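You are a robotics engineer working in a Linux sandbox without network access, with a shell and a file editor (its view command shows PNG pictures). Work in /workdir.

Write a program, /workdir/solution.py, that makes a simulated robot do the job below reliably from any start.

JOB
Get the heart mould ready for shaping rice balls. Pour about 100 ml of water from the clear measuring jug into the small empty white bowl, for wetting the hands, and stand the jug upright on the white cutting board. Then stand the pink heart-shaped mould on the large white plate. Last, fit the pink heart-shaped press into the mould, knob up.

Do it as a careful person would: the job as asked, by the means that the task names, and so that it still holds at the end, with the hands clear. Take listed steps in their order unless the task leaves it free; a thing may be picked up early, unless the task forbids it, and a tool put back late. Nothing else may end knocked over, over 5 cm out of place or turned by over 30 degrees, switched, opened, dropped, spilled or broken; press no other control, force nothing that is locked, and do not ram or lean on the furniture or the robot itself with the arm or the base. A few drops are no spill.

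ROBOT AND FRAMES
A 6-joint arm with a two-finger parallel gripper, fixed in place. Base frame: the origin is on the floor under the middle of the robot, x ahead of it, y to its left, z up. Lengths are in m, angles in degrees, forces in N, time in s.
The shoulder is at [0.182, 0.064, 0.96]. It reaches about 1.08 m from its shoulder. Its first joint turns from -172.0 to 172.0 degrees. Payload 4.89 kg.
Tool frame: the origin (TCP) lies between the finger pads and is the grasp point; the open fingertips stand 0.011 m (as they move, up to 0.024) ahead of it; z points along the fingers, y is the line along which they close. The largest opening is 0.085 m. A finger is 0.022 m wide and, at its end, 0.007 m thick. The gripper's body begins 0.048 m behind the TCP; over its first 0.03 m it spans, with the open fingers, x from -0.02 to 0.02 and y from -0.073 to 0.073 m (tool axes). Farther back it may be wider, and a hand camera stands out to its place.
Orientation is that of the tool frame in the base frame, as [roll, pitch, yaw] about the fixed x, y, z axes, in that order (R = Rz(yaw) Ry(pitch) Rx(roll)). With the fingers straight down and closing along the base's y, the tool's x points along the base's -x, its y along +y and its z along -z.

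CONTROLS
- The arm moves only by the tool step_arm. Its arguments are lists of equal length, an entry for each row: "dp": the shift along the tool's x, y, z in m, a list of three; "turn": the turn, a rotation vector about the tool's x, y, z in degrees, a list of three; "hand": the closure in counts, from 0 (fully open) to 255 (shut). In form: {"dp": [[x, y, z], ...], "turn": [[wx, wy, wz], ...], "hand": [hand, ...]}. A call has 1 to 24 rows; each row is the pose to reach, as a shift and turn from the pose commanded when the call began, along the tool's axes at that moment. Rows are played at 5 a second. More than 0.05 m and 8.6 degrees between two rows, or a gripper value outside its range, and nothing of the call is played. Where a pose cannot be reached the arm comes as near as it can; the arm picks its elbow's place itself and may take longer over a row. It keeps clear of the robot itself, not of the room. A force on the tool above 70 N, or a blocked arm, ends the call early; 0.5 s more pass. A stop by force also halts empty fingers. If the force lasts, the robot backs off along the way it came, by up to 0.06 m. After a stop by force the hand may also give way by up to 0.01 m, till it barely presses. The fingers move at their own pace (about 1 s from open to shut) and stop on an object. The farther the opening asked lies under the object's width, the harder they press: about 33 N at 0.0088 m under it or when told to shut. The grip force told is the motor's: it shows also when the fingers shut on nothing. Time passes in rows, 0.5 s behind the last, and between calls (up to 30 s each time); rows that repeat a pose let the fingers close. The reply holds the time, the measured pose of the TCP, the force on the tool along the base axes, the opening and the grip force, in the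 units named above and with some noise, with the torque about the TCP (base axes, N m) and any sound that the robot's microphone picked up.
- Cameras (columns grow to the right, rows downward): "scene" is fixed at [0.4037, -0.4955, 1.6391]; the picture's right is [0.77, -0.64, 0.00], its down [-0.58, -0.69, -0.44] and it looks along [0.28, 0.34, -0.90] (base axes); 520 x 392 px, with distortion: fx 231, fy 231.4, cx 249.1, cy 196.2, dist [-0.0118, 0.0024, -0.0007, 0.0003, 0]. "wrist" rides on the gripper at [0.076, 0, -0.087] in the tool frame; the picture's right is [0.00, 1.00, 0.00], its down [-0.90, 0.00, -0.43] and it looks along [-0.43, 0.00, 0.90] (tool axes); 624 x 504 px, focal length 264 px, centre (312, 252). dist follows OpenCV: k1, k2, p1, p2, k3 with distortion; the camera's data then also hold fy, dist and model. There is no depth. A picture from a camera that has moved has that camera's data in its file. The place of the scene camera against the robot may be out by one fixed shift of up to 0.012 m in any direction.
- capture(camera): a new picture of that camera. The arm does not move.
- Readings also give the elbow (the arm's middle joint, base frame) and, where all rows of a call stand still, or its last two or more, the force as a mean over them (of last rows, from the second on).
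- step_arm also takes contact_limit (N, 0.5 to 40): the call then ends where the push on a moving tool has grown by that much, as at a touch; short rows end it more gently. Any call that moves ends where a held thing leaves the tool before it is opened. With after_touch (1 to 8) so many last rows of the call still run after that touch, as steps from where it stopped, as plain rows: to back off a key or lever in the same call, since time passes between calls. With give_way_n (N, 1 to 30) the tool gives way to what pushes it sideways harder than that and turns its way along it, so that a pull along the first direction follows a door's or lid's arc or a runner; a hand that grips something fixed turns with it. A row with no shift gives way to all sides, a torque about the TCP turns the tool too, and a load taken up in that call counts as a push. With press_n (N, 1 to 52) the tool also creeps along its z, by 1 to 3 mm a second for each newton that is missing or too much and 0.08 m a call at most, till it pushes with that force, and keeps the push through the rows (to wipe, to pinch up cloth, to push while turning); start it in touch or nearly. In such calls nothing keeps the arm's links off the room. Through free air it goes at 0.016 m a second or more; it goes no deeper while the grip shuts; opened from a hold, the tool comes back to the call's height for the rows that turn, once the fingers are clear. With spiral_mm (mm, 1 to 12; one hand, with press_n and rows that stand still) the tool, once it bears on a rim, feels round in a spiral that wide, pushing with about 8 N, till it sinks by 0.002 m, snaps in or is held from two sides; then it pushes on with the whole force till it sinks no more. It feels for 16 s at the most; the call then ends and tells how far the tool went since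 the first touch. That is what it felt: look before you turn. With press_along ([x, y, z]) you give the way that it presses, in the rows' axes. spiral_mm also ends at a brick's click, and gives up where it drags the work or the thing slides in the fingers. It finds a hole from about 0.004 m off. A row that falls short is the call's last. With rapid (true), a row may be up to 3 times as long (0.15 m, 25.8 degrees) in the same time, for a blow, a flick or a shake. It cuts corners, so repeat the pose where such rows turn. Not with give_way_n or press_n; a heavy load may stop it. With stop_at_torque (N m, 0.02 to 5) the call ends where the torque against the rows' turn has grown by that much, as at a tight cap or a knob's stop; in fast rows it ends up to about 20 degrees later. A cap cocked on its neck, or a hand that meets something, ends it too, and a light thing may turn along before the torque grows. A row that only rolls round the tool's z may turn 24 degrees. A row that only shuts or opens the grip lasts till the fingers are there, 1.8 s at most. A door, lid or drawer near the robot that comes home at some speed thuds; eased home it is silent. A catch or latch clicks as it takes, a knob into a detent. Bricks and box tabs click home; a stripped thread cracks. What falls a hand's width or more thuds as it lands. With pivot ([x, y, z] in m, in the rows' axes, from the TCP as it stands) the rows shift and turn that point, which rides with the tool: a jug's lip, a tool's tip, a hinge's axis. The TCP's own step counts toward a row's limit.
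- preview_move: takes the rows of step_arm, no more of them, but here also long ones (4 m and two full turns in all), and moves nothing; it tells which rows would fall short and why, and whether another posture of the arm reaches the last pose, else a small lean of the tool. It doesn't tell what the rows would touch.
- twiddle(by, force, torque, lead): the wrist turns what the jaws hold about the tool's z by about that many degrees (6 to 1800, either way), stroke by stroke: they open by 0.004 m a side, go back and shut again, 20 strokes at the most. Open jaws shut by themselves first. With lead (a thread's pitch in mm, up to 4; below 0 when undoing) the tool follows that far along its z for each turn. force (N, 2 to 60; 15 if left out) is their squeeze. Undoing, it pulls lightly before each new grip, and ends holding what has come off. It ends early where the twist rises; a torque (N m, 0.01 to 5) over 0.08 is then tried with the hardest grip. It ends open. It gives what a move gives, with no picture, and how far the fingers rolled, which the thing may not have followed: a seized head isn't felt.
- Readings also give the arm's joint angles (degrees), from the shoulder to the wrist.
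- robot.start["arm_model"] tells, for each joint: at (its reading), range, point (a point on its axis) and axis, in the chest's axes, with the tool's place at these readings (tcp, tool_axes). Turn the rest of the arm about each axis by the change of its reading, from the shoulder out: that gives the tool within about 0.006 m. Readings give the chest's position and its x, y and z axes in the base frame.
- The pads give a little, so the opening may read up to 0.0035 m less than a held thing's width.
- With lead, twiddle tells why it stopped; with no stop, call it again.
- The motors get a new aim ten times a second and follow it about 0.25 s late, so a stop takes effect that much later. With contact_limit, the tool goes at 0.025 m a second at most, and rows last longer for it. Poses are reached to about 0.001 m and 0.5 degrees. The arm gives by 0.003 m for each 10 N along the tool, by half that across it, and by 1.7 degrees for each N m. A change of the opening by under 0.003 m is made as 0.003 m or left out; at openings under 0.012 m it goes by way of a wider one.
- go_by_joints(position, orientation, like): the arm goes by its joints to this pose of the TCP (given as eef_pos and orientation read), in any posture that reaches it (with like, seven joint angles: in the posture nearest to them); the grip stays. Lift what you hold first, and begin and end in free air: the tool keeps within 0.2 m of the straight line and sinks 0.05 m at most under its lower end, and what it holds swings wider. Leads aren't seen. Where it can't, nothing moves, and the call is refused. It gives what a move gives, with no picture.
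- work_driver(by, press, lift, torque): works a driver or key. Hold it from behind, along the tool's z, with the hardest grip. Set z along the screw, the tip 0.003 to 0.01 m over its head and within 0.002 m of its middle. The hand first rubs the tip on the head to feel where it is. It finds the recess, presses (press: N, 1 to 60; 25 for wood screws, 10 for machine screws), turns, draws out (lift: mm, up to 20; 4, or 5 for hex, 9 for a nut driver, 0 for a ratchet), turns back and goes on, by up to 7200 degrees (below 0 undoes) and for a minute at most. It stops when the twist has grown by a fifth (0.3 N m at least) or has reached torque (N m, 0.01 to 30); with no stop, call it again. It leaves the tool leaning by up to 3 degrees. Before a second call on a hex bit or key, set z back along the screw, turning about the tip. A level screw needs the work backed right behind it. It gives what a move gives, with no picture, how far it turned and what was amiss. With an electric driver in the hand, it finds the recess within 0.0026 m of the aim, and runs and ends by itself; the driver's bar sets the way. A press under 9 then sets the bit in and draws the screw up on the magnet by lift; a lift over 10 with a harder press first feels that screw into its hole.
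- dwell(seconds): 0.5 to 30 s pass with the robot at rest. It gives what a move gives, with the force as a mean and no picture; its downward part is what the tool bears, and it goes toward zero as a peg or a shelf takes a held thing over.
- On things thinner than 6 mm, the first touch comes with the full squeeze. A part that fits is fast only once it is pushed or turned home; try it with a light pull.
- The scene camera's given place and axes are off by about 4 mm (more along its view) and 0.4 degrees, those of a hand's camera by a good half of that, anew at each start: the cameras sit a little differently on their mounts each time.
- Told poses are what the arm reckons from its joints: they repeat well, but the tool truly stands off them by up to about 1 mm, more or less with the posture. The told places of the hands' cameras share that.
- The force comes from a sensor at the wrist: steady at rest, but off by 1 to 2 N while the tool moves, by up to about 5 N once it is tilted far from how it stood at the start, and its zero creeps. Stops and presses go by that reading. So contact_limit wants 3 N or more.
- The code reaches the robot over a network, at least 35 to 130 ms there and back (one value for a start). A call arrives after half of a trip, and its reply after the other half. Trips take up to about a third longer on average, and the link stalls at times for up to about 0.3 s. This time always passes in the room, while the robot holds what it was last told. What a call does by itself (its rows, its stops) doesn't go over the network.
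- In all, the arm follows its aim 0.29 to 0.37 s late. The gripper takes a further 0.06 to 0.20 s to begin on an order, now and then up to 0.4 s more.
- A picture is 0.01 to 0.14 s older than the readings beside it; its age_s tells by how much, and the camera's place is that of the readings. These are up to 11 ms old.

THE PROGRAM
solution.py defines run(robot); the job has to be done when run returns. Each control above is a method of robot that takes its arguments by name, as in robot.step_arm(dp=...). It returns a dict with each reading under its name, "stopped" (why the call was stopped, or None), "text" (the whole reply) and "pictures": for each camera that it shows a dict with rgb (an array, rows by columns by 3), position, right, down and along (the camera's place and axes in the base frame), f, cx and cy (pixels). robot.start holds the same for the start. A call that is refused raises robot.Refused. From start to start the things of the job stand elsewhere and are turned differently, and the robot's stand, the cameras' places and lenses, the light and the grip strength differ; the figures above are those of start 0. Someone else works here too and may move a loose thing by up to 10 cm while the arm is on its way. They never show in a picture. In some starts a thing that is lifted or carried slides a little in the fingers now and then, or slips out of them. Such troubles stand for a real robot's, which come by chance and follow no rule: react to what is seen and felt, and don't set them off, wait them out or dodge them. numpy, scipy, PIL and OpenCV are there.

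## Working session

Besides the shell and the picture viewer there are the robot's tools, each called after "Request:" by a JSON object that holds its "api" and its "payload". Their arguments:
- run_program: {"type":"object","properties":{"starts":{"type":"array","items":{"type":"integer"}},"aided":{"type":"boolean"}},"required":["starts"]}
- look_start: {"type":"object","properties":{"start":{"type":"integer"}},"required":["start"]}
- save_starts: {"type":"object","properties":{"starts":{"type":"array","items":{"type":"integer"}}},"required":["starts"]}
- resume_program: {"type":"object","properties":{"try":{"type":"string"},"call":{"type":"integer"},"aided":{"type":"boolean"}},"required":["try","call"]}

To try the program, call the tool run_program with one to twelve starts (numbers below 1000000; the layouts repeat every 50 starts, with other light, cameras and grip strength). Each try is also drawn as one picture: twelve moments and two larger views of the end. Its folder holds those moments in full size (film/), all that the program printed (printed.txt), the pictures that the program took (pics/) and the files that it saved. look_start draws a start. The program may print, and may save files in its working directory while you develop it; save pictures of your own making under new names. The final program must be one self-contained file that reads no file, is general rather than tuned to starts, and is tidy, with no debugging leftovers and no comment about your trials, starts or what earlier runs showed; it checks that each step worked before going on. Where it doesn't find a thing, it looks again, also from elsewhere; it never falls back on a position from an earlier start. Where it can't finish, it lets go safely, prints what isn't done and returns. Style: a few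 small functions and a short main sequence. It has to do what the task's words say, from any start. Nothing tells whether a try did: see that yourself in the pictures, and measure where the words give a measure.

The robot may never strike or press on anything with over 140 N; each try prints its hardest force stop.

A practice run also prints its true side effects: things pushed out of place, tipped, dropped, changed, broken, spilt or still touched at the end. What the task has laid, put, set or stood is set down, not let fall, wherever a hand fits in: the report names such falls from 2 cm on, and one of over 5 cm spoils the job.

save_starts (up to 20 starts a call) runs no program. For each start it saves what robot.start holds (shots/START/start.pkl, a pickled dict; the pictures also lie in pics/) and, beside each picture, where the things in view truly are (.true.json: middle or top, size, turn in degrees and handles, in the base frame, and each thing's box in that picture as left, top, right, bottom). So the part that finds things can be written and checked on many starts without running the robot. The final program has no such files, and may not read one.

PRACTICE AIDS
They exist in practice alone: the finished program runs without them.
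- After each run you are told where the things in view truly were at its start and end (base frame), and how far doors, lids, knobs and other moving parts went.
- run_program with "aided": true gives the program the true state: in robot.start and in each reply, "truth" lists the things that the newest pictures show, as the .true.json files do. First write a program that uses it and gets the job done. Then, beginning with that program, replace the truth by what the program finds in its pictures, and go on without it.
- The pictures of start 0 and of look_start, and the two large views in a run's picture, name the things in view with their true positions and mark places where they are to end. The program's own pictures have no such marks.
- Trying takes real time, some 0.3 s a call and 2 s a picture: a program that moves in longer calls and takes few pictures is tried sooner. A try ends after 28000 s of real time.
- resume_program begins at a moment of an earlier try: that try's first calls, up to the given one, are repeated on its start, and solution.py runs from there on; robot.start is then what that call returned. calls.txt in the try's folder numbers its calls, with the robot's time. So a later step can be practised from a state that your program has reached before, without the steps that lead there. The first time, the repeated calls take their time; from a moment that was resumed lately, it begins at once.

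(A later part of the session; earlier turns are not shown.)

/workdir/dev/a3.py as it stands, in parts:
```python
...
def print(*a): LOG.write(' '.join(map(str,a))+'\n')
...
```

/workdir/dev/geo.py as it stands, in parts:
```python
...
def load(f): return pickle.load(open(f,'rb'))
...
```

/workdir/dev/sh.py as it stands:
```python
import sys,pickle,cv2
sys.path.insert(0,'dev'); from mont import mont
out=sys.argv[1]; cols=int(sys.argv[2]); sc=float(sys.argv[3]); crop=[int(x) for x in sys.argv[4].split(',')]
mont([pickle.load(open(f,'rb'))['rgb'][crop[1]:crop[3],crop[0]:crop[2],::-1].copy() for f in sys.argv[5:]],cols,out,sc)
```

Request:
{"api": "run_program", "payload": {"starts": [4,6,8,9,10,11,13,14,18,24,55,57], "aided": true}}

```text
start 4: the program ran to its end; ended at 156 s after 81 calls; force stops 0; side effects: none; picture: runs/009_start4/film.png
truly, at the start (base frame, m): measuring jug middle [0.456, -0.266, 0.972], turned -138.0 degrees; small rice bowl middle [0.483, -0.054, 0.93], turned 125.0 degrees; board top [0.765, 0.08, 0.911], turned -88.0 degrees; heart rice mould middle [0.396, 0.262, 0.918], turned -120.0 degrees; serving plate top [0.725, -0.359, 0.906], turned 80.0 degrees; heart rice press middle [0.575, 0.202, 0.928], turned -11.0 degrees; heart mould top [0.397, 0.262, 0.9], turned -120.0 degrees; white board middle [0.765, 0.08, 0.905], turned -88.0 degrees
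truly, at the end (base frame, m): measuring jug middle [0.764, 0.064, 0.983], turned -89.0 degrees; small rice bowl middle [0.483, -0.054, 0.93], turned 125.0 degrees; board top [0.765, 0.08, 0.911], turned -88.0 degrees; heart rice mould middle [0.732, -0.353, 0.924], turned -161.0 degrees; heart rice press middle [0.732, -0.353, 0.934], turned -160.0 degrees; serving plate middle [0.725, -0.359, 0.91], turned 80.0 degrees; lunch box catch middle [0.923, -0.32, 0.944], turned to 0.0 degrees (shut 0.0, open 100.0); lunch box lid middle [0.997, -0.315, 0.967], turned to -0.0 degrees (shut 0.0, open 105.0); lunch box middle [1.0, -0.315, 0.921], turned -86.0 degrees; right unit drawer middle [0.577, -0.2, 0.78], slid to 0.0 (shut 0.0, open 0.475); nori strip middle [0.998, -0.135, 0.905], its own corners [[0.95, -0.119, 0.904], [0.95, -0.151, 0.904], [1.045, -0.151, 0.904], [1.045, -0.119, 0.904]], 100% lying open
truly, parts that move: right unit drawer slides from 0 (shut) to 475 (open) mm: 0 at the start, 0 to 0 on the way, 0 at the end; right middle cupboard door turns from 0 (shut) to 108 (open) degrees: 0 at the start, 0 to 0 on the way, 0 at the end; lunch box catch turns from 0 (shut) to 100 (open) degrees: 0 at the start, 0 to 0 on the way, 0 at the end; lunch box lid turns from 0 (shut) to 105 (open) degrees: -0 at the start, -0 to -0 on the way, -0 at the end

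start 6: the program ran to its end; ended at 159 s after 81 calls; force stops 0; side effects: none; picture: runs/009_start6/film.png
truly, at the start (base frame, m): measuring jug middle [0.435, -0.243, 0.972], turned 95.0 degrees; small rice bowl middle [0.399, -0.051, 0.93], turned -159.0 degrees; board top [0.765, 0.08, 0.911], turned -89.0 degrees; heart rice mould middle [0.394, 0.338, 0.918], turned 144.0 degrees; serving plate top [0.688, -0.276, 0.906], turned -128.0 degrees; heart rice press middle [0.565, 0.414, 0.928], turned 53.0 degrees; heart mould top [0.393, 0.337, 0.9], turned 144.0 degrees
truly, at the end (base frame, m): measuring jug middle [0.764, 0.063, 0.983], turned -86.0 degrees; small rice bowl middle [0.399, -0.051, 0.93], turned -159.0 degrees; board top [0.765, 0.08, 0.911], turned -89.0 degrees; heart rice mould middle [0.686, -0.265, 0.924], turned 108.0 degrees; serving plate top [0.688, -0.276, 0.906], turned -128.0 degrees; heart rice press middle [0.701, -0.271, 0.943], turned 106.0 degrees; heart mould top [0.685, -0.265, 0.906], turned 108.0 degrees; serving plate middle [0.688, -0.276, 0.91], turned -128.0 degrees; lunch box catch middle [0.923, -0.321, 0.944], turned to 0.0 degrees (shut 0.0, open 100.0); dip dish middle [0.88, -0.195, 0.913], turned -90.0 degrees; lunch box lid middle [0.997, -0.315, 0.967], turned to -0.0 degrees (shut 0.0, open 105.0); right unit drawer middle [0.577, -0.2, 0.78], slid to 0.0 (shut 0.0, open 0.475); lunch box middle [1.0, -0.315, 0.921], turned -86.0 degrees; nori strip middle [0.998, -0.135, 0.905], its own corners [[0.95, -0.119, 0.904], [0.95, -0.152, 0.904], [1.045, -0.152, 0.904], [1.045, -0.119, 0.904]], 100% lying open; nori strip middle [1.0, -0.085, 0.905], its own corners [[0.954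, -0.065, 0.904], [0.951, -0.097, 0.904], [1.046, -0.106, 0.904], [1.049, -0.073, 0.904]], 100% lying open; nori tray middle [1.0, -0.085, 0.906], turned -93.0 degrees
truly, parts that move: right unit drawer slides from 0 (shut) to 475 (open) mm: 0 at the start, 0 to 0 on the way, 0 at the end; right middle cupboard door turns from 0 (shut) to 108 (open) degrees: 0 at the start, 0 to 0 on the way, 0 at the end; lunch box catch turns from 0 (shut) to 100 (open) degrees: 0 at the start, 0 to 0 on the way, 0 at the end; lunch box lid turns from 0 (shut) to 105 (open) degrees: -0 at the start, -0 to -0 on the way, -0 at the end

start 8: the program ran to its end; ended at 149 s after 80 calls; force stops 0; side effects: none; picture: runs/009_start8/film.png
truly, at the start (base frame, m): measuring jug middle [0.496, -0.322, 0.972], turned -137.0 degrees; small rice bowl middle [0.563, -0.052, 0.93], turned -28.0 degrees; board top [0.815, 0.08, 0.911], turned -89.0 degrees; heart rice mould middle [0.45, 0.314, 0.918], turned 113.0 degrees; serving plate top [0.755, -0.361, 0.906], turned 179.0 degrees; heart rice press middle [0.593, 0.312, 0.928], turned -43.0 degrees; heart mould top [0.449, 0.314, 0.9], turned 113.0 degrees
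truly, at the end (base frame, m): measuring jug middle [0.815, 0.065, 0.983], turned -90.0 degrees; small rice bowl middle [0.563, -0.052, 0.93], turned -28.0 degrees; board top [0.815, 0.08, 0.911], turned -89.0 degrees; heart rice mould middle [0.756, -0.352, 0.924], turned 106.0 degrees; heart rice press middle [0.756, -0.352, 0.934], turned 105.0 degrees; serving plate middle [0.755, -0.361, 0.91], turned 179.0 degrees; lunch box lid middle [1.047, -0.315, 0.967], turned to -0.0 degrees (shut 0.0, open 105.0); lunch box middle [1.05, -0.315, 0.921], turned -86.0 degrees; right unit drawer middle [0.627, -0.2, 0.78], slid to 0.0 (shut 0.0, open 0.475); nori strip middle [1.048, -0.135, 0.905], its own corners [[1.0, -0.119, 0.904], [1.0, -0.152, 0.904], [1.095, -0.152, 0.904], [1.095, -0.119, 0.904]], 100% lying open
truly, parts that move: right unit drawer slides from 0 (shut) to 475 (open) mm: 0 at the start, 0 to 0 on the way, 0 at the end; lunch box catch turns from 0 (shut) to 100 (open) degrees: 0 at the start, 0 to 0 on the way, 0 at the end; right middle cupboard door turns from 0 (shut) to 108 (open) degrees: 0 at the start, 0 to 0 on the way, 0 at the end; lunch box lid turns from 0 (shut) to 105 (open) degrees: -0 at the start, -0 to -0 on the way, -0 at the end

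start 9: the program crashed; ended at 139 s after 78 calls; force stops 0; side effects: none; picture: runs/009_start9/film.png
truly, at the start (base frame, m): measuring jug middle [0.495, -0.341, 0.972], turned -179.0 degrees; small rice bowl middle [0.481, -0.059, 0.93], turned -108.0 degrees; board top [0.815, 0.08, 0.911], turned -88.0 degrees; heart rice mould middle [0.519, 0.099, 0.918], turned -21.0 degrees; serving plate top [0.795, -0.285, 0.906], turned -90.0 degrees; heart rice press middle [0.556, 0.5, 0.928], turned -26.0 degrees; heart mould top [0.519, 0.1, 0.9], turned -21.0 degrees
truly, at the end (base frame, m): measuring jug middle [0.815, 0.064, 0.983], turned -89.0 degrees; small rice bowl middle [0.481, -0.059, 0.93], turned -108.0 degrees; board top [0.815, 0.08, 0.911], turned -88.0 degrees; heart rice mould middle [0.798, -0.296, 0.924], turned -69.0 degrees; serving plate top [0.795, -0.285, 0.906], turned -90.0 degrees; heart rice press middle [0.642, 0.371, 0.928], turned -171.0 degrees; heart mould top [0.799, -0.296, 0.906], turned -69.0 degrees; lunch box catch middle [0.973, -0.32, 0.944], turned to 0.0 degrees (shut 0.0, open 100.0); serving plate middle [0.795, -0.285, 0.91], turned -90.0 degrees; lunch box lid middle [1.047, -0.315, 0.967], turned to -0.0 degrees (shut 0.0, open 105.0); dip dish middle [0.93, -0.195, 0.913], turned -90.0 degrees; lunch box middle [1.05, -0.315, 0.921], turned -86.0 degrees; nori tray middle [1.05, -0.085, 0.906], turned -93.0 degrees; right unit drawer middle [0.627, -0.2, 0.78], slid to 0.0 (shut 0.0, open 0.475); plug middle [1.172, -0.637, 0.926], turned -90.0 degrees; white board middle [0.815, 0.08, 0.905], turned -88.0 degrees
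truly, parts that move: right unit drawer slides from 0 (shut) to 475 (open) mm: 0 at the start, 0 to 0 on the way, 0 at the end; lunch box catch turns from 0 (shut) to 100 (open) degrees: 0 at the start, 0 to 0 on the way, 0 at the end; lunch box lid turns from 0 (shut) to 105 (open) degrees: -0 at the start, -0 to -0 on the way, -0 at the end
Traceback (most recent call last):
  File "solution.py", line 136, in run
    a.move(g+0.044*Z,a.yaw+dy,**slow); a.shot('entry')
    ~~~~~~^^^^^^^^^^^^^^^^^^^^^^^^^^^
  File "solution.py", line 46, in move
    return s.follow(lambda t:(p0+(p-p0)*t,down(y0+(yaw-y0)*t)@rotv(w0+(w1-w0)*t)),n,**kw)
           ~~~~~~~~^^^^^^^^^^^^^^^^^^^^^^^^^^^^^^^^^^^^^^^^^^^^^^^^^^^^^^^^^^^^^^^^^^^^^^
  File "solution.py", line 38, in follow
    r=s.rows([f((i+x)/parts) for x in t],**kw)
  File "solution.py", line 33, in rows
    r=s.robot.step_arm(dp=dp,turn=tn,hand=[int(s.hand)]*len(poses),**kw); s.note(r); return r
Refused: row 1 steps farther than a row can; nothing moved

start 10: the program ran to its end; ended at 165 s after 83 calls; force stops 0; side effects: none; picture: runs/009_start10/film.png
truly, at the start (base frame, m): measuring jug middle [0.472, -0.324, 0.972], turned 45.0 degrees; small rice bowl middle [0.478, 0.065, 0.93], turned -174.0 degrees; board top [0.765, 0.13, 0.911], turned -89.0 degrees; heart rice mould middle [0.406, 0.415, 0.918], turned 53.0 degrees; serving plate top [0.719, -0.326, 0.907], turned -91.0 degrees; heart rice press middle [0.53, 0.336, 0.928], turned -69.0 degrees; heart mould top [0.405, 0.416, 0.9], turned 53.0 degrees; triangle rice press middle [0.687, 0.41, 0.928], turned -90.0 degrees
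truly, at the end (base frame, m): small rice bowl middle [0.478, 0.065, 0.93], turned -174.0 degrees; heart rice mould middle [0.703, -0.33, 0.925], turned 22.0 degrees; serving plate top [0.719, -0.326, 0.907], turned -91.0 degrees; heart rice press middle [0.704, -0.33, 0.935], turned 23.0 degrees; heart mould top [0.703, -0.329, 0.907], turned 22.0 degrees; serving plate middle [0.719, -0.326, 0.911], turned -91.0 degrees; lunch box lid middle [0.997, -0.265, 0.967], turned to -0.0 degrees (shut 0.0, open 105.0); dip dish middle [0.88, -0.145, 0.913], turned -90.0 degrees; lunch box middle [1.0, -0.265, 0.921], turned -86.0 degrees; right unit drawer middle [0.577, -0.15, 0.78], slid to 0.0 (shut 0.0, open 0.475)
truly, parts that move: right unit drawer slides from 0 (shut) to 475 (open) mm: 0 at the start, 0 to 0 on the way, 0 at the end; lunch box catch turns from 0 (shut) to 100 (open) degrees: 0 at the start, 0 to 0 on the way, 0 at the end; right middle cupboard door turns from 0 (shut) to 108 (open) degrees: 0 at the start, 0 to 0 on the way, 0 at the end; lunch box lid turns from 0 (shut) to 105 (open) degrees: -0 at the start, -0 to -0 on the way, -0 at the end

start 11: the program ran to its end; ended at 158 s after 81 calls; force stops 0; side effects: none; picture: runs/009_start11/film.png
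truly, at the start (base frame, m): measuring jug middle [0.446, -0.312, 0.972], turned -105.0 degrees; small rice bowl middle [0.5, 0.058, 0.93], turned -125.0 degrees; board top [0.815, 0.13, 0.911], turned -88.0 degrees; heart rice mould middle [0.436, 0.32, 0.918], turned 75.0 degrees; serving plate top [0.777, -0.198, 0.906], turned 2.0 degrees; heart rice press middle [0.564, 0.409, 0.928], turned -136.0 degrees; heart mould top [0.435, 0.32, 0.9], turned 75.0 degrees
truly, at the end (base frame, m): measuring jug middle [0.815, 0.113, 0.983], turned -89.0 degrees; small rice bowl middle [0.5, 0.058, 0.93], turned -125.0 degrees; board top [0.815, 0.13, 0.911], turned -89.0 degrees; heart rice mould middle [0.767, -0.205, 0.924], turned 32.0 degrees; serving plate top [0.777, -0.198, 0.906], turned 2.0 degrees; heart rice press middle [0.649, 0.477, 0.917], turned 126.0 degrees; heart mould top [0.767, -0.204, 0.906], turned 32.0 degrees; serving plate middle [0.777, -0.198, 0.91], turned 2.0 degrees; lunch box catch middle [0.973, -0.27, 0.944], turned to 0.0 degrees (shut 0.0, open 100.0); dip dish middle [0.93, -0.145, 0.913], turned -90.0 degrees; lunch box lid middle [1.047, -0.265, 0.967], turned to -0.0 degrees (shut 0.0, open 105.0); lunch box middle [1.05, -0.265, 0.921], turned -86.0 degrees; right unit drawer middle [0.627, -0.15, 0.78], slid to 0.0 (shut 0.0, open 0.475); nori strip middle [1.048, -0.085, 0.905], its own corners [[1.0, -0.069, 0.904], [1.0, -0.101, 0.904], [1.095, -0.101, 0.904], [1.095, -0.069, 0.904]], 100% lying open; nori strip middle [1.05, -0.035, 0.905], its own corners [[1.004, -0.014, 0.904], [1.001, -0.047, 0.904], [1.096, -0.056, 0.904], [1.099, -0.023, 0.904]], 100% lying open; nori tray middle [1.05, -0.035, 0.906], turned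 -93.0 degrees
truly, parts that move: right unit drawer slides from 0 (shut) to 475 (open) mm: 0 at the start, 0 to 0 on the way, 0 at the end; right middle cupboard door turns from 0 (shut) to 108 (open) degrees: 0 at the start, 0 to 0 on the way, 0 at the end; lunch box catch turns from 0 (shut) to 100 (open) degrees: 0 at the start, 0 to 0 on the way, 0 at the end; lunch box lid turns from 0 (shut) to 105 (open) degrees: -0 at the start, -0 to -0 on the way, -0 at the end

start 13: the program ran to its end; ended at 153 s after 81 calls; force stops 0; side effects: none; picture: runs/009_start13/film.png
truly, at the start (base frame, m): measuring jug middle [0.497, -0.218, 0.972], turned -7.0 degrees; small rice bowl middle [0.52, -0.003, 0.93], turned -162.0 degrees; board top [0.815, 0.08, 0.911], turned -89.0 degrees; heart rice mould middle [0.574, 0.134, 0.918], turned -83.0 degrees; serving plate top [0.762, -0.303, 0.906], turned 170.0 degrees; heart rice press middle [0.588, 0.527, 0.928], turned -34.0 degrees; heart mould top [0.575, 0.134, 0.9], turned -83.0 degrees; serving plate middle [0.762, -0.303, 0.91], turned 170.0 degrees
truly, at the end (base frame, m): measuring jug middle [0.816, 0.064, 0.983], turned -90.0 degrees; small rice bowl middle [0.52, -0.003, 0.93], turned -162.0 degrees; heart rice mould middle [0.767, -0.295, 0.924], turned -157.0 degrees; serving plate top [0.762, -0.303, 0.906], turned 170.0 degrees; heart rice press middle [0.768, -0.295, 0.934], turned -156.0 degrees; heart mould top [0.767, -0.295, 0.906], turned -157.0 degrees; serving plate middle [0.762, -0.303, 0.91], turned 170.0 degrees; lunch box catch middle [0.973, -0.321, 0.944], turned to 0.0 degrees (shut 0.0, open 100.0); dip dish middle [0.93, -0.195, 0.913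], turned -90.0 degrees; lunch box lid middle [1.047, -0.315, 0.967], turned to -0.0 degrees (shut 0.0, open 105.0); lunch box middle [1.05, -0.315, 0.921], turned -86.0 degrees; right unit drawer middle [0.627, -0.2, 0.78], slid to 0.0 (shut 0.0, open 0.475); nori strip middle [1.048, -0.135, 0.905], its own corners [[1.0, -0.119, 0.904], [1.0, -0.152, 0.904], [1.095, -0.152, 0.904], [1.095, -0.119, 0.904]], 100% lying open; nori strip middle [1.05, -0.085, 0.905], its own corners [[1.004, -0.065, 0.904], [1.001, -0.097, 0.904], [1.096, -0.106, 0.904], [1.099, -0.073, 0.904]], 100% lying open; nori tray middle [1.05, -0.085, 0.906], turned -93.0 degrees
truly, parts that move: right unit drawer slides from 0 (shut) to 475 (open) mm: 0 at the start, 0 to 0 on the way, 0 at the end; lunch box catch turns from 0 (shut) to 100 (open) degrees: 0 at the start, 0 to 0 on the way, 0 at the end; lunch box lid turns from 0 (shut) to 105 (open) degrees: -0 at the start, -0 to -0 on the way, -0 at the end

start 14: the program ran to its end; ended at 156 s after 83 calls; force stops 0; side effects: none; picture: runs/009_start14/film.png
truly, at the start (base frame, m): measuring jug middle [0.504, -0.2, 0.972], turned 67.0 degrees; small rice bowl middle [0.434, 0.154, 0.93], turned 90.0 degrees; board top [0.815, 0.13, 0.911], turned -89.0 degrees; heart rice mould middle [0.429, 0.03, 0.918], turned -169.0 degrees; serving plate top [0.755, -0.261, 0.906], turned 2.0 degrees; heart rice press middle [0.535, 0.43, 0.928], turned -83.0 degrees; heart mould top [0.429, 0.029, 0.9], turned -169.0 degrees
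truly, at the end (base frame, m): measuring jug middle [0.812, 0.111, 0.983], turned -91.0 degrees; small rice bowl middle [0.434, 0.154, 0.93], turned 90.0 degrees; board top [0.815, 0.13, 0.911], turned -89.0 degrees; heart rice mould middle [0.747, -0.251, 0.924], turned 111.0 degrees; serving plate top [0.755, -0.261, 0.906], turned 2.0 degrees; heart rice press middle [0.747, -0.25, 0.934], turned 110.0 degrees; heart mould top [0.746, -0.251, 0.906], turned 111.0 degrees; serving plate middle [0.755, -0.261, 0.91], turned 2.0 degrees; lunch box catch middle [0.973, -0.271, 0.944], turned to 0.0 degrees (shut 0.0, open 100.0); dip dish middle [0.93, -0.145, 0.913], turned -90.0 degrees; lunch box lid middle [1.047, -0.265, 0.967], turned to -0.0 degrees (shut 0.0, open 105.0); lunch box middle [1.05, -0.265, 0.921], turned -86.0 degrees; right unit drawer middle [0.627, -0.15, 0.78], slid to 0.0 (shut 0.0, open 0.475); nori strip middle [1.048, -0.085, 0.905], its own corners [[1.0, -0.069, 0.904], [1.0, -0.102, 0.904], [1.095, -0.102, 0.904], [1.095, -0.069, 0.904]], 100% lying open; nori strip middle [1.05, -0.035, 0.905], its own corners [[1.004, -0.015, 0.904], [1.001, -0.047, 0.904], [1.096, -0.056, 0.904], [1.099, -0.023, 0.904]], 100% lying open; nori tray middle [1.05, -0.035, 0.906], turned -93.0 degrees
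truly, parts that move: right unit drawer slides from 0 (shut) to 475 (open) mm: 0 at the start, 0 to 0 on the way, 0 at the end; lunch box catch turns from 0 (shut) to 100 (open) degrees: 0 at the start, 0 to 0 on the way, 0 at the end; lunch box lid turns from 0 (shut) to 105 (open) degrees: -0 at the start, -0 to -0 on the way, -0 at the end

start 18: the program ran to its end; ended at 148 s after 79 calls; force stops 0; side effects: none; picture: runs/009_start18/film.png
truly, at the start (base frame, m): measuring jug middle [0.506, -0.269, 0.972], turned 138.0 degrees; small rice bowl middle [0.508, -0.04, 0.93], turned -170.0 degrees; board top [0.815, 0.08, 0.911], turned -89.0 degrees; heart rice mould middle [0.509, 0.111, 0.918], turned 81.0 degrees; serving plate top [0.823, -0.355, 0.906], turned 91.0 degrees; heart rice press middle [0.594, 0.474, 0.928], turned -151.0 degrees; heart mould top [0.508, 0.111, 0.9], turned 81.0 degrees; white board middle [0.815, 0.08, 0.905], turned -89.0 degrees
truly, at the end (base frame, m): measuring jug middle [0.814, 0.063, 0.983], turned -92.0 degrees; heart rice mould middle [0.822, -0.341, 0.924], turned 106.0 degrees; serving plate top [0.823, -0.355, 0.906], turned 91.0 degrees; heart rice press middle [0.823, -0.342, 0.934], turned 106.0 degrees; heart mould top [0.822, -0.342, 0.906], turned 106.0 degrees; serving plate middle [0.823, -0.355, 0.91], turned 91.0 degrees; lunch box catch middle [0.973, -0.321, 0.944], turned to 0.0 degrees (shut 0.0, open 100.0); lunch box lid middle [1.047, -0.315, 0.967], turned to -0.0 degrees (shut 0.0, open 105.0); lunch box middle [1.05, -0.315, 0.921], turned -86.0 degrees; right unit drawer middle [0.627, -0.2, 0.78], slid to 0.0 (shut 0.0, open 0.475); nori strip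 middle [1.05, -0.085, 0.905], its own corners [[1.004, -0.065, 0.904], [1.001, -0.097, 0.904], [1.096, -0.106, 0.904], [1.099, -0.073, 0.904]], 100% lying open; nori tray middle [1.05, -0.085, 0.906], turned -93.0 degrees; plug middle [1.172, -0.637, 0.926], turned -90.0 degrees; nori strip middle [1.052, -0.035, 0.905], its own corners [[1.005, -0.018, 0.904], [1.004, -0.051, 0.904], [1.099, -0.053, 0.904], [1.1, -0.02, 0.904]], 100% lying open
truly, parts that move: right unit drawer slides from 0 (shut) to 475 (open) mm: 0 at the start, 0 to 0 on the way, 0 at the end; lunch box catch turns from 0 (shut) to 100 (open) degrees: 0 at the start, 0 to 0 on the way, 0 at the end; lunch box lid turns from 0 (shut) to 105 (open) degrees: -0 at the start, -0 to -0 on the way, -0 at the end

start 24: the program ran to its end; ended at 151 s after 80 calls; force stops 0; side effects: none; picture: runs/009_start24/film.png
truly, at the start (base frame, m): measuring jug middle [0.548, -0.241, 0.972], turned -54.0 degrees; small rice bowl middle [0.536, 0.019, 0.93], turned -153.0 degrees; board top [0.865, 0.13, 0.911], turned -89.0 degrees; heart rice mould middle [0.668, 0.217, 0.918], turned -13.0 degrees; serving plate top [0.774, -0.243, 0.906], turned 2.0 degrees; heart rice press middle [0.615, 0.431, 0.928], turned 143.0 degrees; heart mould top [0.668, 0.218, 0.9], turned -13.0 degrees; serving plate middle [0.774, -0.243, 0.91], turned 2.0 degrees
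truly, at the end (base frame, m): measuring jug middle [0.864, 0.113, 0.983], turned -89.0 degrees; small rice bowl middle [0.536, 0.019, 0.93], turned -153.0 degrees; board top [0.865, 0.13, 0.911], turned -89.0 degrees; heart rice mould middle [0.773, -0.253, 0.924], turned -66.0 degrees; serving plate top [0.774, -0.243, 0.906], turned 2.0 degrees; heart rice press middle [0.773, -0.253, 0.934], turned -66.0 degrees; heart mould top [0.773, -0.253, 0.906], turned -66.0 degrees; serving plate middle [0.774, -0.243, 0.91], turned 2.0 degrees; lunch box catch middle [1.023, -0.271, 0.944], turned to 0.0 degrees (shut 0.0, open 100.0); dip dish middle [0.98, -0.145, 0.913], turned -90.0 degrees; lunch box lid middle [1.097, -0.265, 0.967], turned to -0.0 degrees (shut 0.0, open 105.0); right unit drawer middle [0.677, -0.15, 0.78], slid to 0.0 (shut 0.0, open 0.475); lunch box middle [1.1, -0.265, 0.921], turned -86.0 degrees; nori strip middle [1.098, -0.085, 0.905], its own corners [[1.05, -0.069, 0.904], [1.05, -0.102, 0.904], [1.145, -0.102, 0.904], [1.145, -0.069, 0.904]], 100% lying open; nori strip middle [1.1, -0.035, 0.905], its own corners [[1.054, -0.015, 0.904], [1.051, -0.047, 0.904], [1.146, -0.056, 0.904], [1.149, -0.023, 0.904]], 100% lying open; nori tray middle [1.1, -0.035, 0.906], turned -93.0 degrees
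truly, parts that move: right unit drawer slides from 0 (shut) to 475 (open) mm: 0 at the start, 0 to 0 on the way, 0 at the end; lunch box catch turns from 0 (shut) to 100 (open) degrees: 0 at the start, 0 to 0 on the way, 0 at the end; lunch box lid turns from 0 (shut) to 105 (open) degrees: -0 at the start, -0 to -0 on the way, -0 at the end

start 55: the program crashed; ended at 136 s after 74 calls; force stops 0; side effects: heart press is still touched; picture: runs/009_start55/film.png
truly, at the start (base frame, m): measuring jug middle [0.408, -0.252, 0.972], turned -104.0 degrees; small rice bowl middle [0.394, -0.025, 0.93], turned 20.0 degrees; board top [0.765, 0.08, 0.911], turned -88.0 degrees; heart rice mould middle [0.488, 0.208, 0.918], turned -25.0 degrees; serving plate top [0.654, -0.341, 0.906], turned 54.0 degrees; heart rice press middle [0.526, 0.376, 0.928], turned -81.0 degrees; heart mould top [0.488, 0.209, 0.9], turned -25.0 degrees; triangle rice press middle [0.687, 0.36, 0.928], turned -90.0 degrees
truly, at the end (base frame, m): measuring jug middle [0.372, -0.299, 0.972], turned 147.0 degrees; small rice bowl middle [0.394, -0.025, 0.93], turned 20.0 degrees; board top [0.765, 0.08, 0.911], turned -88.0 degrees; heart rice mould middle [0.658, -0.354, 0.924], turned -78.0 degrees; serving plate top [0.654, -0.341, 0.906], turned 54.0 degrees; heart rice press middle [0.196, 0.36, 1.014], turned 11.0 degrees; heart mould top [0.659, -0.354, 0.906], turned -78.0 degrees
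truly, parts that move: right unit drawer slides from 0 (shut) to 475 (open) mm: 0 at the start, 0 to 0 on the way, 0 at the end; lunch box catch turns from 0 (shut) to 100 (open) degrees: 0 at the start, 0 to 0 on the way, 0 at the end; lunch box lid turns from 0 (shut) to 105 (open) degrees: -0 at the start, -0 to -0 on the way, -0 at the end
Traceback (most recent call last):
  File "solution.py", line 132, in run
    a.move([min(a.p[0],way[0]),a.p[1],a.p[2]],0,**slow); a.move(np.r_[way[:2],a.p[2]],**slow)
                                                         ~~~~~~^^^^^^^^^^^^^^^^^^^^^^^^^^^^^^
  File "solution.py", line 46, in move
    return s.follow(lambda t:(p0+(p-p0)*t,down(y0+(yaw-y0)*t)@rotv(w0+(w1-w0)*t)),n,**kw)
           ~~~~~~~~^^^^^^^^^^^^^^^^^^^^^^^^^^^^^^^^^^^^^^^^^^^^^^^^^^^^^^^^^^^^^^^^^^^^^^
  File "solution.py", line 38, in follow
    r=s.rows([f((i+x)/parts) for x in t],**kw)
  File "solution.py", line 33, in rows
    r=s.robot.step_arm(dp=dp,turn=tn,hand=[int(s.hand)]*len(poses),**kw); s.note(r); return r
Refused: row 1 steps farther than a row can; nothing moved

start 57: the program ran to its end; ended at 148 s after 80 calls; force stops 0; side effects: none; picture: runs/009_start57/film.png
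truly, at the start (base frame, m): measuring jug middle [0.457, -0.427, 0.972], turned 1.0 degrees; small rice bowl middle [0.486, -0.164, 0.93], turned 103.0 degrees; board top [0.815, 0.03, 0.911], turned -89.0 degrees; heart rice mould middle [0.6, -0.017, 0.918], turned -99.0 degrees; serving plate top [0.705, -0.312, 0.906], turned -97.0 degrees; heart rice press middle [0.577, 0.279, 0.928], turned -28.0 degrees; heart mould top [0.601, -0.017, 0.9], turned -99.0 degrees; serving plate middle [0.705, -0.312, 0.91], turned -97.0 degrees
truly, at the end (base frame, m): measuring jug middle [0.814, 0.014, 0.983], turned -90.0 degrees; small rice bowl middle [0.486, -0.164, 0.93], turned 103.0 degrees; board top [0.815, 0.03, 0.911], turned -89.0 degrees; heart rice mould middle [0.711, -0.304, 0.924], turned -160.0 degrees; serving plate top [0.705, -0.312, 0.906], turned -97.0 degrees; heart rice press middle [0.711, -0.304, 0.934], turned -160.0 degrees; heart mould top [0.711, -0.305, 0.906], turned -160.0 degrees; serving plate middle [0.705, -0.312, 0.91], turned -97.0 degrees; lunch box catch middle [0.973, -0.371, 0.944], turned to 0.0 degrees (shut 0.0, open 100.0); dip dish middle [0.93, -0.245, 0.913], turned -90.0 degrees; right unit drawer middle [0.627, -0.25, 0.78], slid to 0.0 (shut 0.0, open 0.475); lunch box lid middle [1.047, -0.365, 0.967], turned to -0.0 degrees (shut 0.0, open 105.0); lunch box middle [1.05, -0.365, 0.921], turned -86.0 degrees; nori strip middle [1.048, -0.185, 0.905], its own corners [[1.0, -0.169, 0.904], [1.0, -0.202, 0.904], [1.095, -0.202, 0.904], [1.095, -0.169, 0.904]], 100% lying open; nori strip middle [1.05, -0.135, 0.905], its own corners [[1.004, -0.115, 0.904], [1.001, -0.147, 0.904], [1.096, -0.156, 0.904], [1.099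, -0.123, 0.904]], 100% lying open; nori tray middle [1.05, -0.135, 0.906], turned -93.0 degrees
truly, parts that move: right unit drawer slides from 0 (shut) to 475 (open) mm: 0 at the start, 0 to 0 on the way, 0 at the end; lunch box catch turns from 0 (shut) to 100 (open) degrees: 0 at the start, 0 to 0 on the way, 0 at the end; lunch box lid turns from 0 (shut) to 105 (open) degrees: -0 at the start, -0 to -0 on the way, -0 at the end
```

```bash
cd /workdir; cat > dev/hist.py <<'E'
import sys,pickle,numpy as np
np.set_printoptions(suppress=True,precision=1,linewidth=200)
for d in sys.argv[1:]:
    H=pickle.load(open(d+'/hist.pkl','rb')); print('==',d)
    last={}; held=None
    for h in H:
        for n,t in h['truth'].items():
            if 'centre' not in t: continue
            c=np.array(t['centre']); loc=h['R'].T@(c-h['p'])
            ing=h['gf']>12 and h['gap']>0.005 and np.linalg.norm(loc)<0.1 and n!='small rice bowl' and 'plate' not in n and 'board' not in n
            ang=None
            if 'handles' in t:
                v=h['R'].T@(np.array(t['handles'][0])-c); ang=round(np.degrees(np.arctan2(-v[2],-v[1]))-5.7,1)
            if n in last:
                c0,l0,i0,t0=last[n]
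                if ing and i0 and np.linalg.norm(loc-l0)>0.0025: print(f"  slide {n.split()[-1]} t={h['t']} {l0*1e3}->{loc*1e3} tilt {t['tilt']} ang {ang} gap {h['gap']}")
                if not ing and np.linalg.norm(c-c0)>0.004: print(f"  {'LOST' if i0 and h['gf']>12 else 'moved'} {n.split()[-1]} t={h['t']} by {(c-c0)*1e3} dyaw {t['yaw']-t0['yaw']} tilt {t['tilt']} dist {np.linalg.norm(h['p']-c0):.3f} gap {h['gap']}")
            last[n]=c,loc,ing,t
E
python3 dev/hist.py runs/009_*; grep -H -E 'press down|!' runs/009_*/log.txt | cut -c1-170
```

```text
== runs/009_start10
  slide jug t=26.7 [-6.5 60.7 31.4]->[ 1.5 60.9 33.3] tilt 3 ang -0.8 gap 0.0513
  slide jug t=37.9 [ 1.  61.7 33.7]->[-1. 61. 42.] tilt 2 ang 1.4 gap 0.0488
  slide jug t=80.8 [ 0.2 60.5 41.3]->[-1.6 58.7 50.5] tilt 5 ang 4.3 gap 0.0483
  moved jug t=87.3 by [ 0. -2. -4.] dyaw 0.0 tilt 0 dist 0.078 gap 0.0807
  slide mould t=104.1 [ 2.1 -9.5  6. ]->[ 6.8 -8.7  7.9] tilt 2 ang None gap 0.0729
  slide mould t=108.6 [ 6.8 -8.7  7.9]->[13.6 -8.9 10.2] tilt 8 ang None gap 0.0725
  moved mould t=117.5 by [ 0.  0. -4.] dyaw 0.0 tilt 1 dist 0.019 gap 0.0851
  slide mould t=159.9 [ 0.2  0.1 86.4]->[-0.   0.5 78.9] tilt 1 ang None gap 0.0269
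  moved press t=161.7 by [  0.  -1. -36.] dyaw -3.0 tilt 1 dist 0.033 gap 0.0481
== runs/009_start11
  slide jug t=22.1 [-0.7 61.7 31.4]->[ 0.4 61.2 35.2] tilt 1 ang -1.1 gap 0.0501
  slide jug t=66.9 [ 0.5 61.6 37.4]->[-0.5 60.8 42.6] tilt 2 ang 1.1 gap 0.0488
  slide mould t=100.7 [ 2.7 -9.2  5.8]->[ 7.8 -9.7  6.4] tilt 1 ang None gap 0.0728
  LOST press t=132.1 by [ 85.  67. -95.] dyaw 262.0 tilt 103 dist 0.034 gap 0.0
== runs/009_start13
  slide mould t=148.2 [-0.3 -1.3 87.7]->[ 0.  -0.8 43.6] tilt 0 ang None gap 0.0269
== runs/009_start14
  slide jug t=29.7 [-0.2 61.9 32.1]->[ 0.4 60.  42.3] tilt 2 ang 1.4 gap 0.0488
  slide jug t=82.2 [ 0.2 61.  42.3]->[ 1.2 59.4 51.2] tilt 3 ang 3.2 gap 0.0488
  moved jug t=85.4 by [-1. -3. -4.] dyaw 1.0 tilt 0 dist 0.080 gap 0.0804
  slide mould t=108.7 [2.6 9.1 5.6]->[9.3 9.6 8.2] tilt 1 ang None gap 0.0727
  moved press t=125.4 by [-97.  -5.   0.] dyaw 0.0 tilt 0 dist 0.064 gap 0.0653
  slide press t=142.8 [-0.2  0.8 33.6]->[ 0.  -2.  30.1] tilt 8 ang None gap 0.026
  slide mould t=151.0 [-0.5 -3.6 90.3]->[-0.2 -4.3 72.9] tilt 0 ang None gap 0.026
  moved press t=152.7 by [ -3.   0. -33.] dyaw 0.0 tilt 0 dist 0.030 gap 0.0488
== runs/009_start18
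  slide jug t=34.0 [ 0.  61.9 33. ]->[-0.  60.3 41.5] tilt 52 ang 1.2 gap 0.0488
  slide mould t=104.3 [1.3 9.2 6.3]->[5.4 9.7 7.7] tilt 4 ang None gap 0.0728
  slide mould t=142.9 [-0.2  2.7 88.6]->[ 1.2  1.6 79.1] tilt 0 ang None gap 0.0264
  moved press t=144.6 by [  1.   0. -37.] dyaw 0.0 tilt 0 dist 0.032 gap 0.0488
== runs/009_start24
  slide mould t=145.8 [-0.2 -1.  88.3]->[-0.7 -1.  43.5] tilt 0 ang None gap 0.027
== runs/009_start4
  moved mould t=89.1 by [14. 59.  0.] dyaw -14.0 tilt 0 dist 0.048 gap 0.0853
  moved mould t=91.1 by [1. 8. 0.] dyaw 0.0 tilt 0 dist 0.046 gap 0.0853
  slide mould t=150.5 [-0.8 -0.5 87.8]->[-0.9 -1.1 43.6] tilt 0 ang None gap 0.0267
== runs/009_start55
  moved jug t=19.3 by [-2. -6.  0.] dyaw -1.0 tilt 2 dist 0.113 gap 0.0264
  moved mould t=83.4 by [ -8. -59.   0.] dyaw 8.0 tilt 0 dist 0.047 gap 0.0853
  slide mould t=97.1 [-1.8 -8.9  5.8]->[-6.1 -9.3  1.9] tilt 16 ang None gap 0.0728
  moved jug t=103.8 by [ 24. -43.   0.] dyaw -62.0 tilt 0 dist 0.253 gap 0.0728
  moved mould t=109.4 by [ 1. -1. -6.] dyaw 1.0 tilt 0 dist 0.012 gap 0.0853
  moved jug t=114.6 by [-58.   3.   0.] dyaw 314.0 tilt 0 dist 0.287 gap 0.0853
  slide press t=134.5 [-0.3 -0.7 33.9]->[ 0.1 -3.5 31.7] tilt 9 ang None gap 0.026
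== runs/009_start57
  slide jug t=77.3 [-0.2 61.2 32.5]->[ 0.2 60.8 36.6] tilt 0 ang -0.4 gap 0.0496
  slide press t=139.0 [ 0.2  0.1 33. ]->[ 0.1 -2.3 31. ] tilt 7 ang None gap 0.0264
  slide mould t=143.2 [-0.2 -3.3 91.2]->[-0.3 -3.2 75.7] tilt 0 ang None gap 0.0264
  moved press t=144.9 by [  0.   0. -35.] dyaw -1.0 tilt 0 dist 0.031 gap 0.0488
== runs/009_start6
  slide jug t=42.3 [-1.  61.1 31.7]->[ 0.2 60.8 36.6] tilt 65 ang -0.5 gap 0.0496
  slide jug t=78.3 [-0.5 61.1 37.2]->[-0.8 60.7 40.5] tilt 2 ang 0.4 gap 0.0487
  slide mould t=101.7 [2.9 9.8 6.5]->[7.1 9.1 6.8] tilt 3 ang None gap 0.0728
  slide mould t=153.6 [-1.7 -0.2 89.4]->[-1.3 -0.2 75.6] tilt 0 ang None gap 0.0263
  moved press t=155.3 by [ 7.  0. -7.] dyaw 1.0 tilt 20 dist 0.032 gap 0.0487
  moved press t=157.0 by [ 11.  -7. -18.] dyaw -2.0 tilt 49 dist 0.089 gap 0.0487
== runs/009_start8
  slide mould t=144.5 [-1.1  0.1 87.8]->[-1.9  0.2 43.8] tilt 0 ang None gap 0.0268
== runs/009_start9
  slide jug t=52.7 [-0.7 61.7 32.2]->[-0.3 61.5 38.4] tilt 51 ang -0.3 gap 0.0496
  moved mould t=85.4 by [48. 18.  0.] dyaw -2.0 tilt 0 dist 0.048 gap 0.0851
  moved mould t=86.9 by [40. 14.  0.] dyaw 1.0 tilt 0 dist 0.047 gap 0.0851
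  slide mould t=103.4 [-1.9 -9.7  6.9]->[-6.9 -9.5  8. ] tilt 1 ang None gap 0.073
  LOST press t=128.4 by [  91. -128.  -77.] dyaw -143.0 tilt 24 dist 0.032 gap 0.0
  moved press t=133.6 by [-5. -2. -9.] dyaw -2.0 tilt 0 dist 0.474 gap 0.0
runs/009_start10/log.txt:  press down [-0.0005  0.0001  0.0366] [0.2, 0.2, 1.3]
runs/009_start11/log.txt:  ! 147.5 out of reach, approached as far as the arm can: row 13 (row 13: the arm would meet the robot's body; short by 0.022 m and 3.0 degrees)
runs/009_start11/log.txt:  ! 148.7 out of reach, approached as far as the arm can: row 2 (row 2: the arm would meet the robot's body; short by 0.004 m and 0.0 degrees)
runs/009_start11/log.txt:  ! 149.7 out of reach, approached as far as the arm can: row 1 (row 1: the arm would meet the robot's body; short by 0.049 m and 5.0 degrees)
runs/009_start11/log.txt:  press down [0.0871 0.0021 0.0349] [0.6, 0.2, 0.0]
runs/009_start13/log.txt:  press down [ 0.0001 -0.0005  0.0005] [0.1, -0.2, 0.8]
runs/009_start14/log.txt:  press down [ 0.0003 -0.0003  0.0269] [-0.1, 0.4, 0.6]
runs/009_start18/log.txt:  ! 138.8 out of reach, approached as far as the arm can: row 17 (row 17: joint 3 at its end (1 is at the shoulder); short by 0.008 m and 1.0 deg
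runs/009_start18/log.txt:  press down [0.0001 0.001  0.0348] [-0.1, -0.2, 0.2]
runs/009_start18/log.txt:  ! 147.9 out of reach, approached as far as the arm can: row 3 (row 3: joint 3 at its end (1 is at the shoulder); short by 0.009 m and 0.0 degre
runs/009_start24/log.txt:  press down [-0.0001  0.     -0.    ] [0.4, -0.3, 1.3]
runs/009_start4/log.txt:  press down [-0.0001  0.0002  0.    ] [-0.1, -0.3, 1.3]
runs/009_start55/log.txt:  ! 97.1 out of reach, approached as far as the arm can: row 3 (row 3: the arm would meet the robot's body; short by 0.011 m and 0.0 degrees)
runs/009_start55/log.txt:  ! 135.6 out of reach, approached as far as the arm can: row 2 (row 2: the arm would meet the robot's body; short by 0.024 m and 0.0 degrees)
runs/009_start57/log.txt:  press down [0.0004 0.0003 0.0287] [0.5, 0.2, -0.2]
runs/009_start6/log.txt:  press down [-0.0002  0.0005  0.0304] [0.2, 0.2, 1.0]
runs/009_start8/log.txt:  press down [0.0005 0.     0.0001] [0.2, 0.2, 0.2]
runs/009_start9/log.txt:  ! 139.0 out of reach, approached as far as the arm can: row 3 (row 3: joint 3 at its end (1 is at the shoulder); short by 0.01 m and 1.0 degrees
```

```bash
cd /workdir; python3 - <<'E'
import pickle,numpy as np
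np.set_printoptions(suppress=True,precision=4,linewidth=200)
for s,n,t0,t1 in [(9,'heart rice press',122,134),(11,'heart rice press',124,137),(55,'measuring jug',12,24)]:
    print(s)
    for h in pickle.load(open(f'runs/009_start{s}/hist.pkl','rb')):
        if t0<h['t']<t1:
            t=h['truth'].get(n,{}); print(' ',h['t'],h['p'],round(np.degrees(np.arctan2(-h['R'][1,0],-h['R'][0,0]))),h['gap'],h['gf'],h['F'],t.get('centre'),t.get('yaw'),t.get('tilt'),(h['stopped'] or '')[:90])
E
head -5 runs/009_start55/log.txt | cut -c1-200; python3 dev/sh.py view/a.png 4 0.8 62,0,562,420 runs/009_start55/d_0[3-5]*.pkl runs/009_start9/d_*press3.pkl runs/009_start9/d_*pressheld.pkl runs/009_start11/d_*pressheld.pkl runs/009_start10/d_*_tilt.pkl
```

```text
9
  123.7 [0.5558 0.4998 0.9609] -39 0.0269 22.3 [-0.5, 0.3, -0.1] [0.555, 0.5, 0.928] -26.0 0 
  126.0 [0.5561 0.5002 1.0456] -39 0.0262 22.5 [-0.1, -0.2, -0.4] [0.556, 0.501, 1.014] -26.0 3 
  128.4 [0.5564 0.5002 1.0459] 0 0.0 12.3 [-0.1, 0.1, -0.2] [0.647, 0.373, 0.937] -169.0 24 stopped in row 9: the held thing left the tool; the commanded pose is now the measured one
  133.6 [ 0.6052 -0.086   1.0461] 0 0.0 12.2 [-0.3, 0.6, 0.3] [0.642, 0.371, 0.928] -171.0 0 
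11
  125.8 [0.564  0.4088 0.9613] 116 0.0268 30.2 [-0.1, 0.4, 0.8] [0.564, 0.41, 0.928] -136.0 0 
  128.2 [0.5637 0.4091 1.0453] 116 0.0268 29.7 [-0.3, -0.3, -0.2] [0.564, 0.41, 1.012] -136.0 0 
  132.1 [0.5639 0.4094 1.0456] 39 0.0 22.8 [0.3, 0.0, 0.1] [0.649, 0.477, 0.917] 126.0 103 stopped in row 15: the held thing left the tool; the commanded pose is now the measured on
  136.2 [ 0.6054 -0.0371  1.0458] 0 0.0 22.9 [0.0, 0.2, 0.2] [0.649, 0.477, 0.917] 126.0 103 
55
  14.8 [ 0.3926 -0.3146  1.0043] -14 0.0804 0.1 [-0.7, -0.5, 0.2] [0.408, -0.252, 0.972] -104.0 0 
  17.4 [ 0.3926 -0.3145  1.0049] -14 0.0508 24.0 [-0.3, 1.5, 3.2] [0.408, -0.254, 0.973] -104.0 2 
  19.3 [ 0.3924 -0.3141  1.0674] -14 0.0264 1.6 [0.1, 1.1, -0.4] [0.406, -0.26, 0.973] -105.0 2 stopped in row 8: the held thing left the tool; the commanded pose is now the measured one
  22.2 [ 0.4545 -0.0804  1.1039] -54 0.0 18.1 [-0.8, -0.1, -0.4] [0.406, -0.259, 0.972] -105.0 0 
  stopped 19.3 stopped in row 8: the held thing left the tool; the commanded pose is 
  inhand 19.3 measuring jug [0.0003 0.0561 0.0942] yaw -91.0 tilt 2 gap 0.0264 1.6
  inhand 22.2 measuring jug [-0.1167 -0.1429  0.1327] yaw -50.7 tilt 0 gap 0.0 18.1
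  inhand 43.1 measuring jug [-0.1155 -0.1369  0.1293] yaw -50.7 tilt 0 gap 0.0 17.6
  inhand 64.5 measuring jug [-0.112  -0.1394  0.1318] yaw -50.7 tilt 0 gap 0.0 18.4
```

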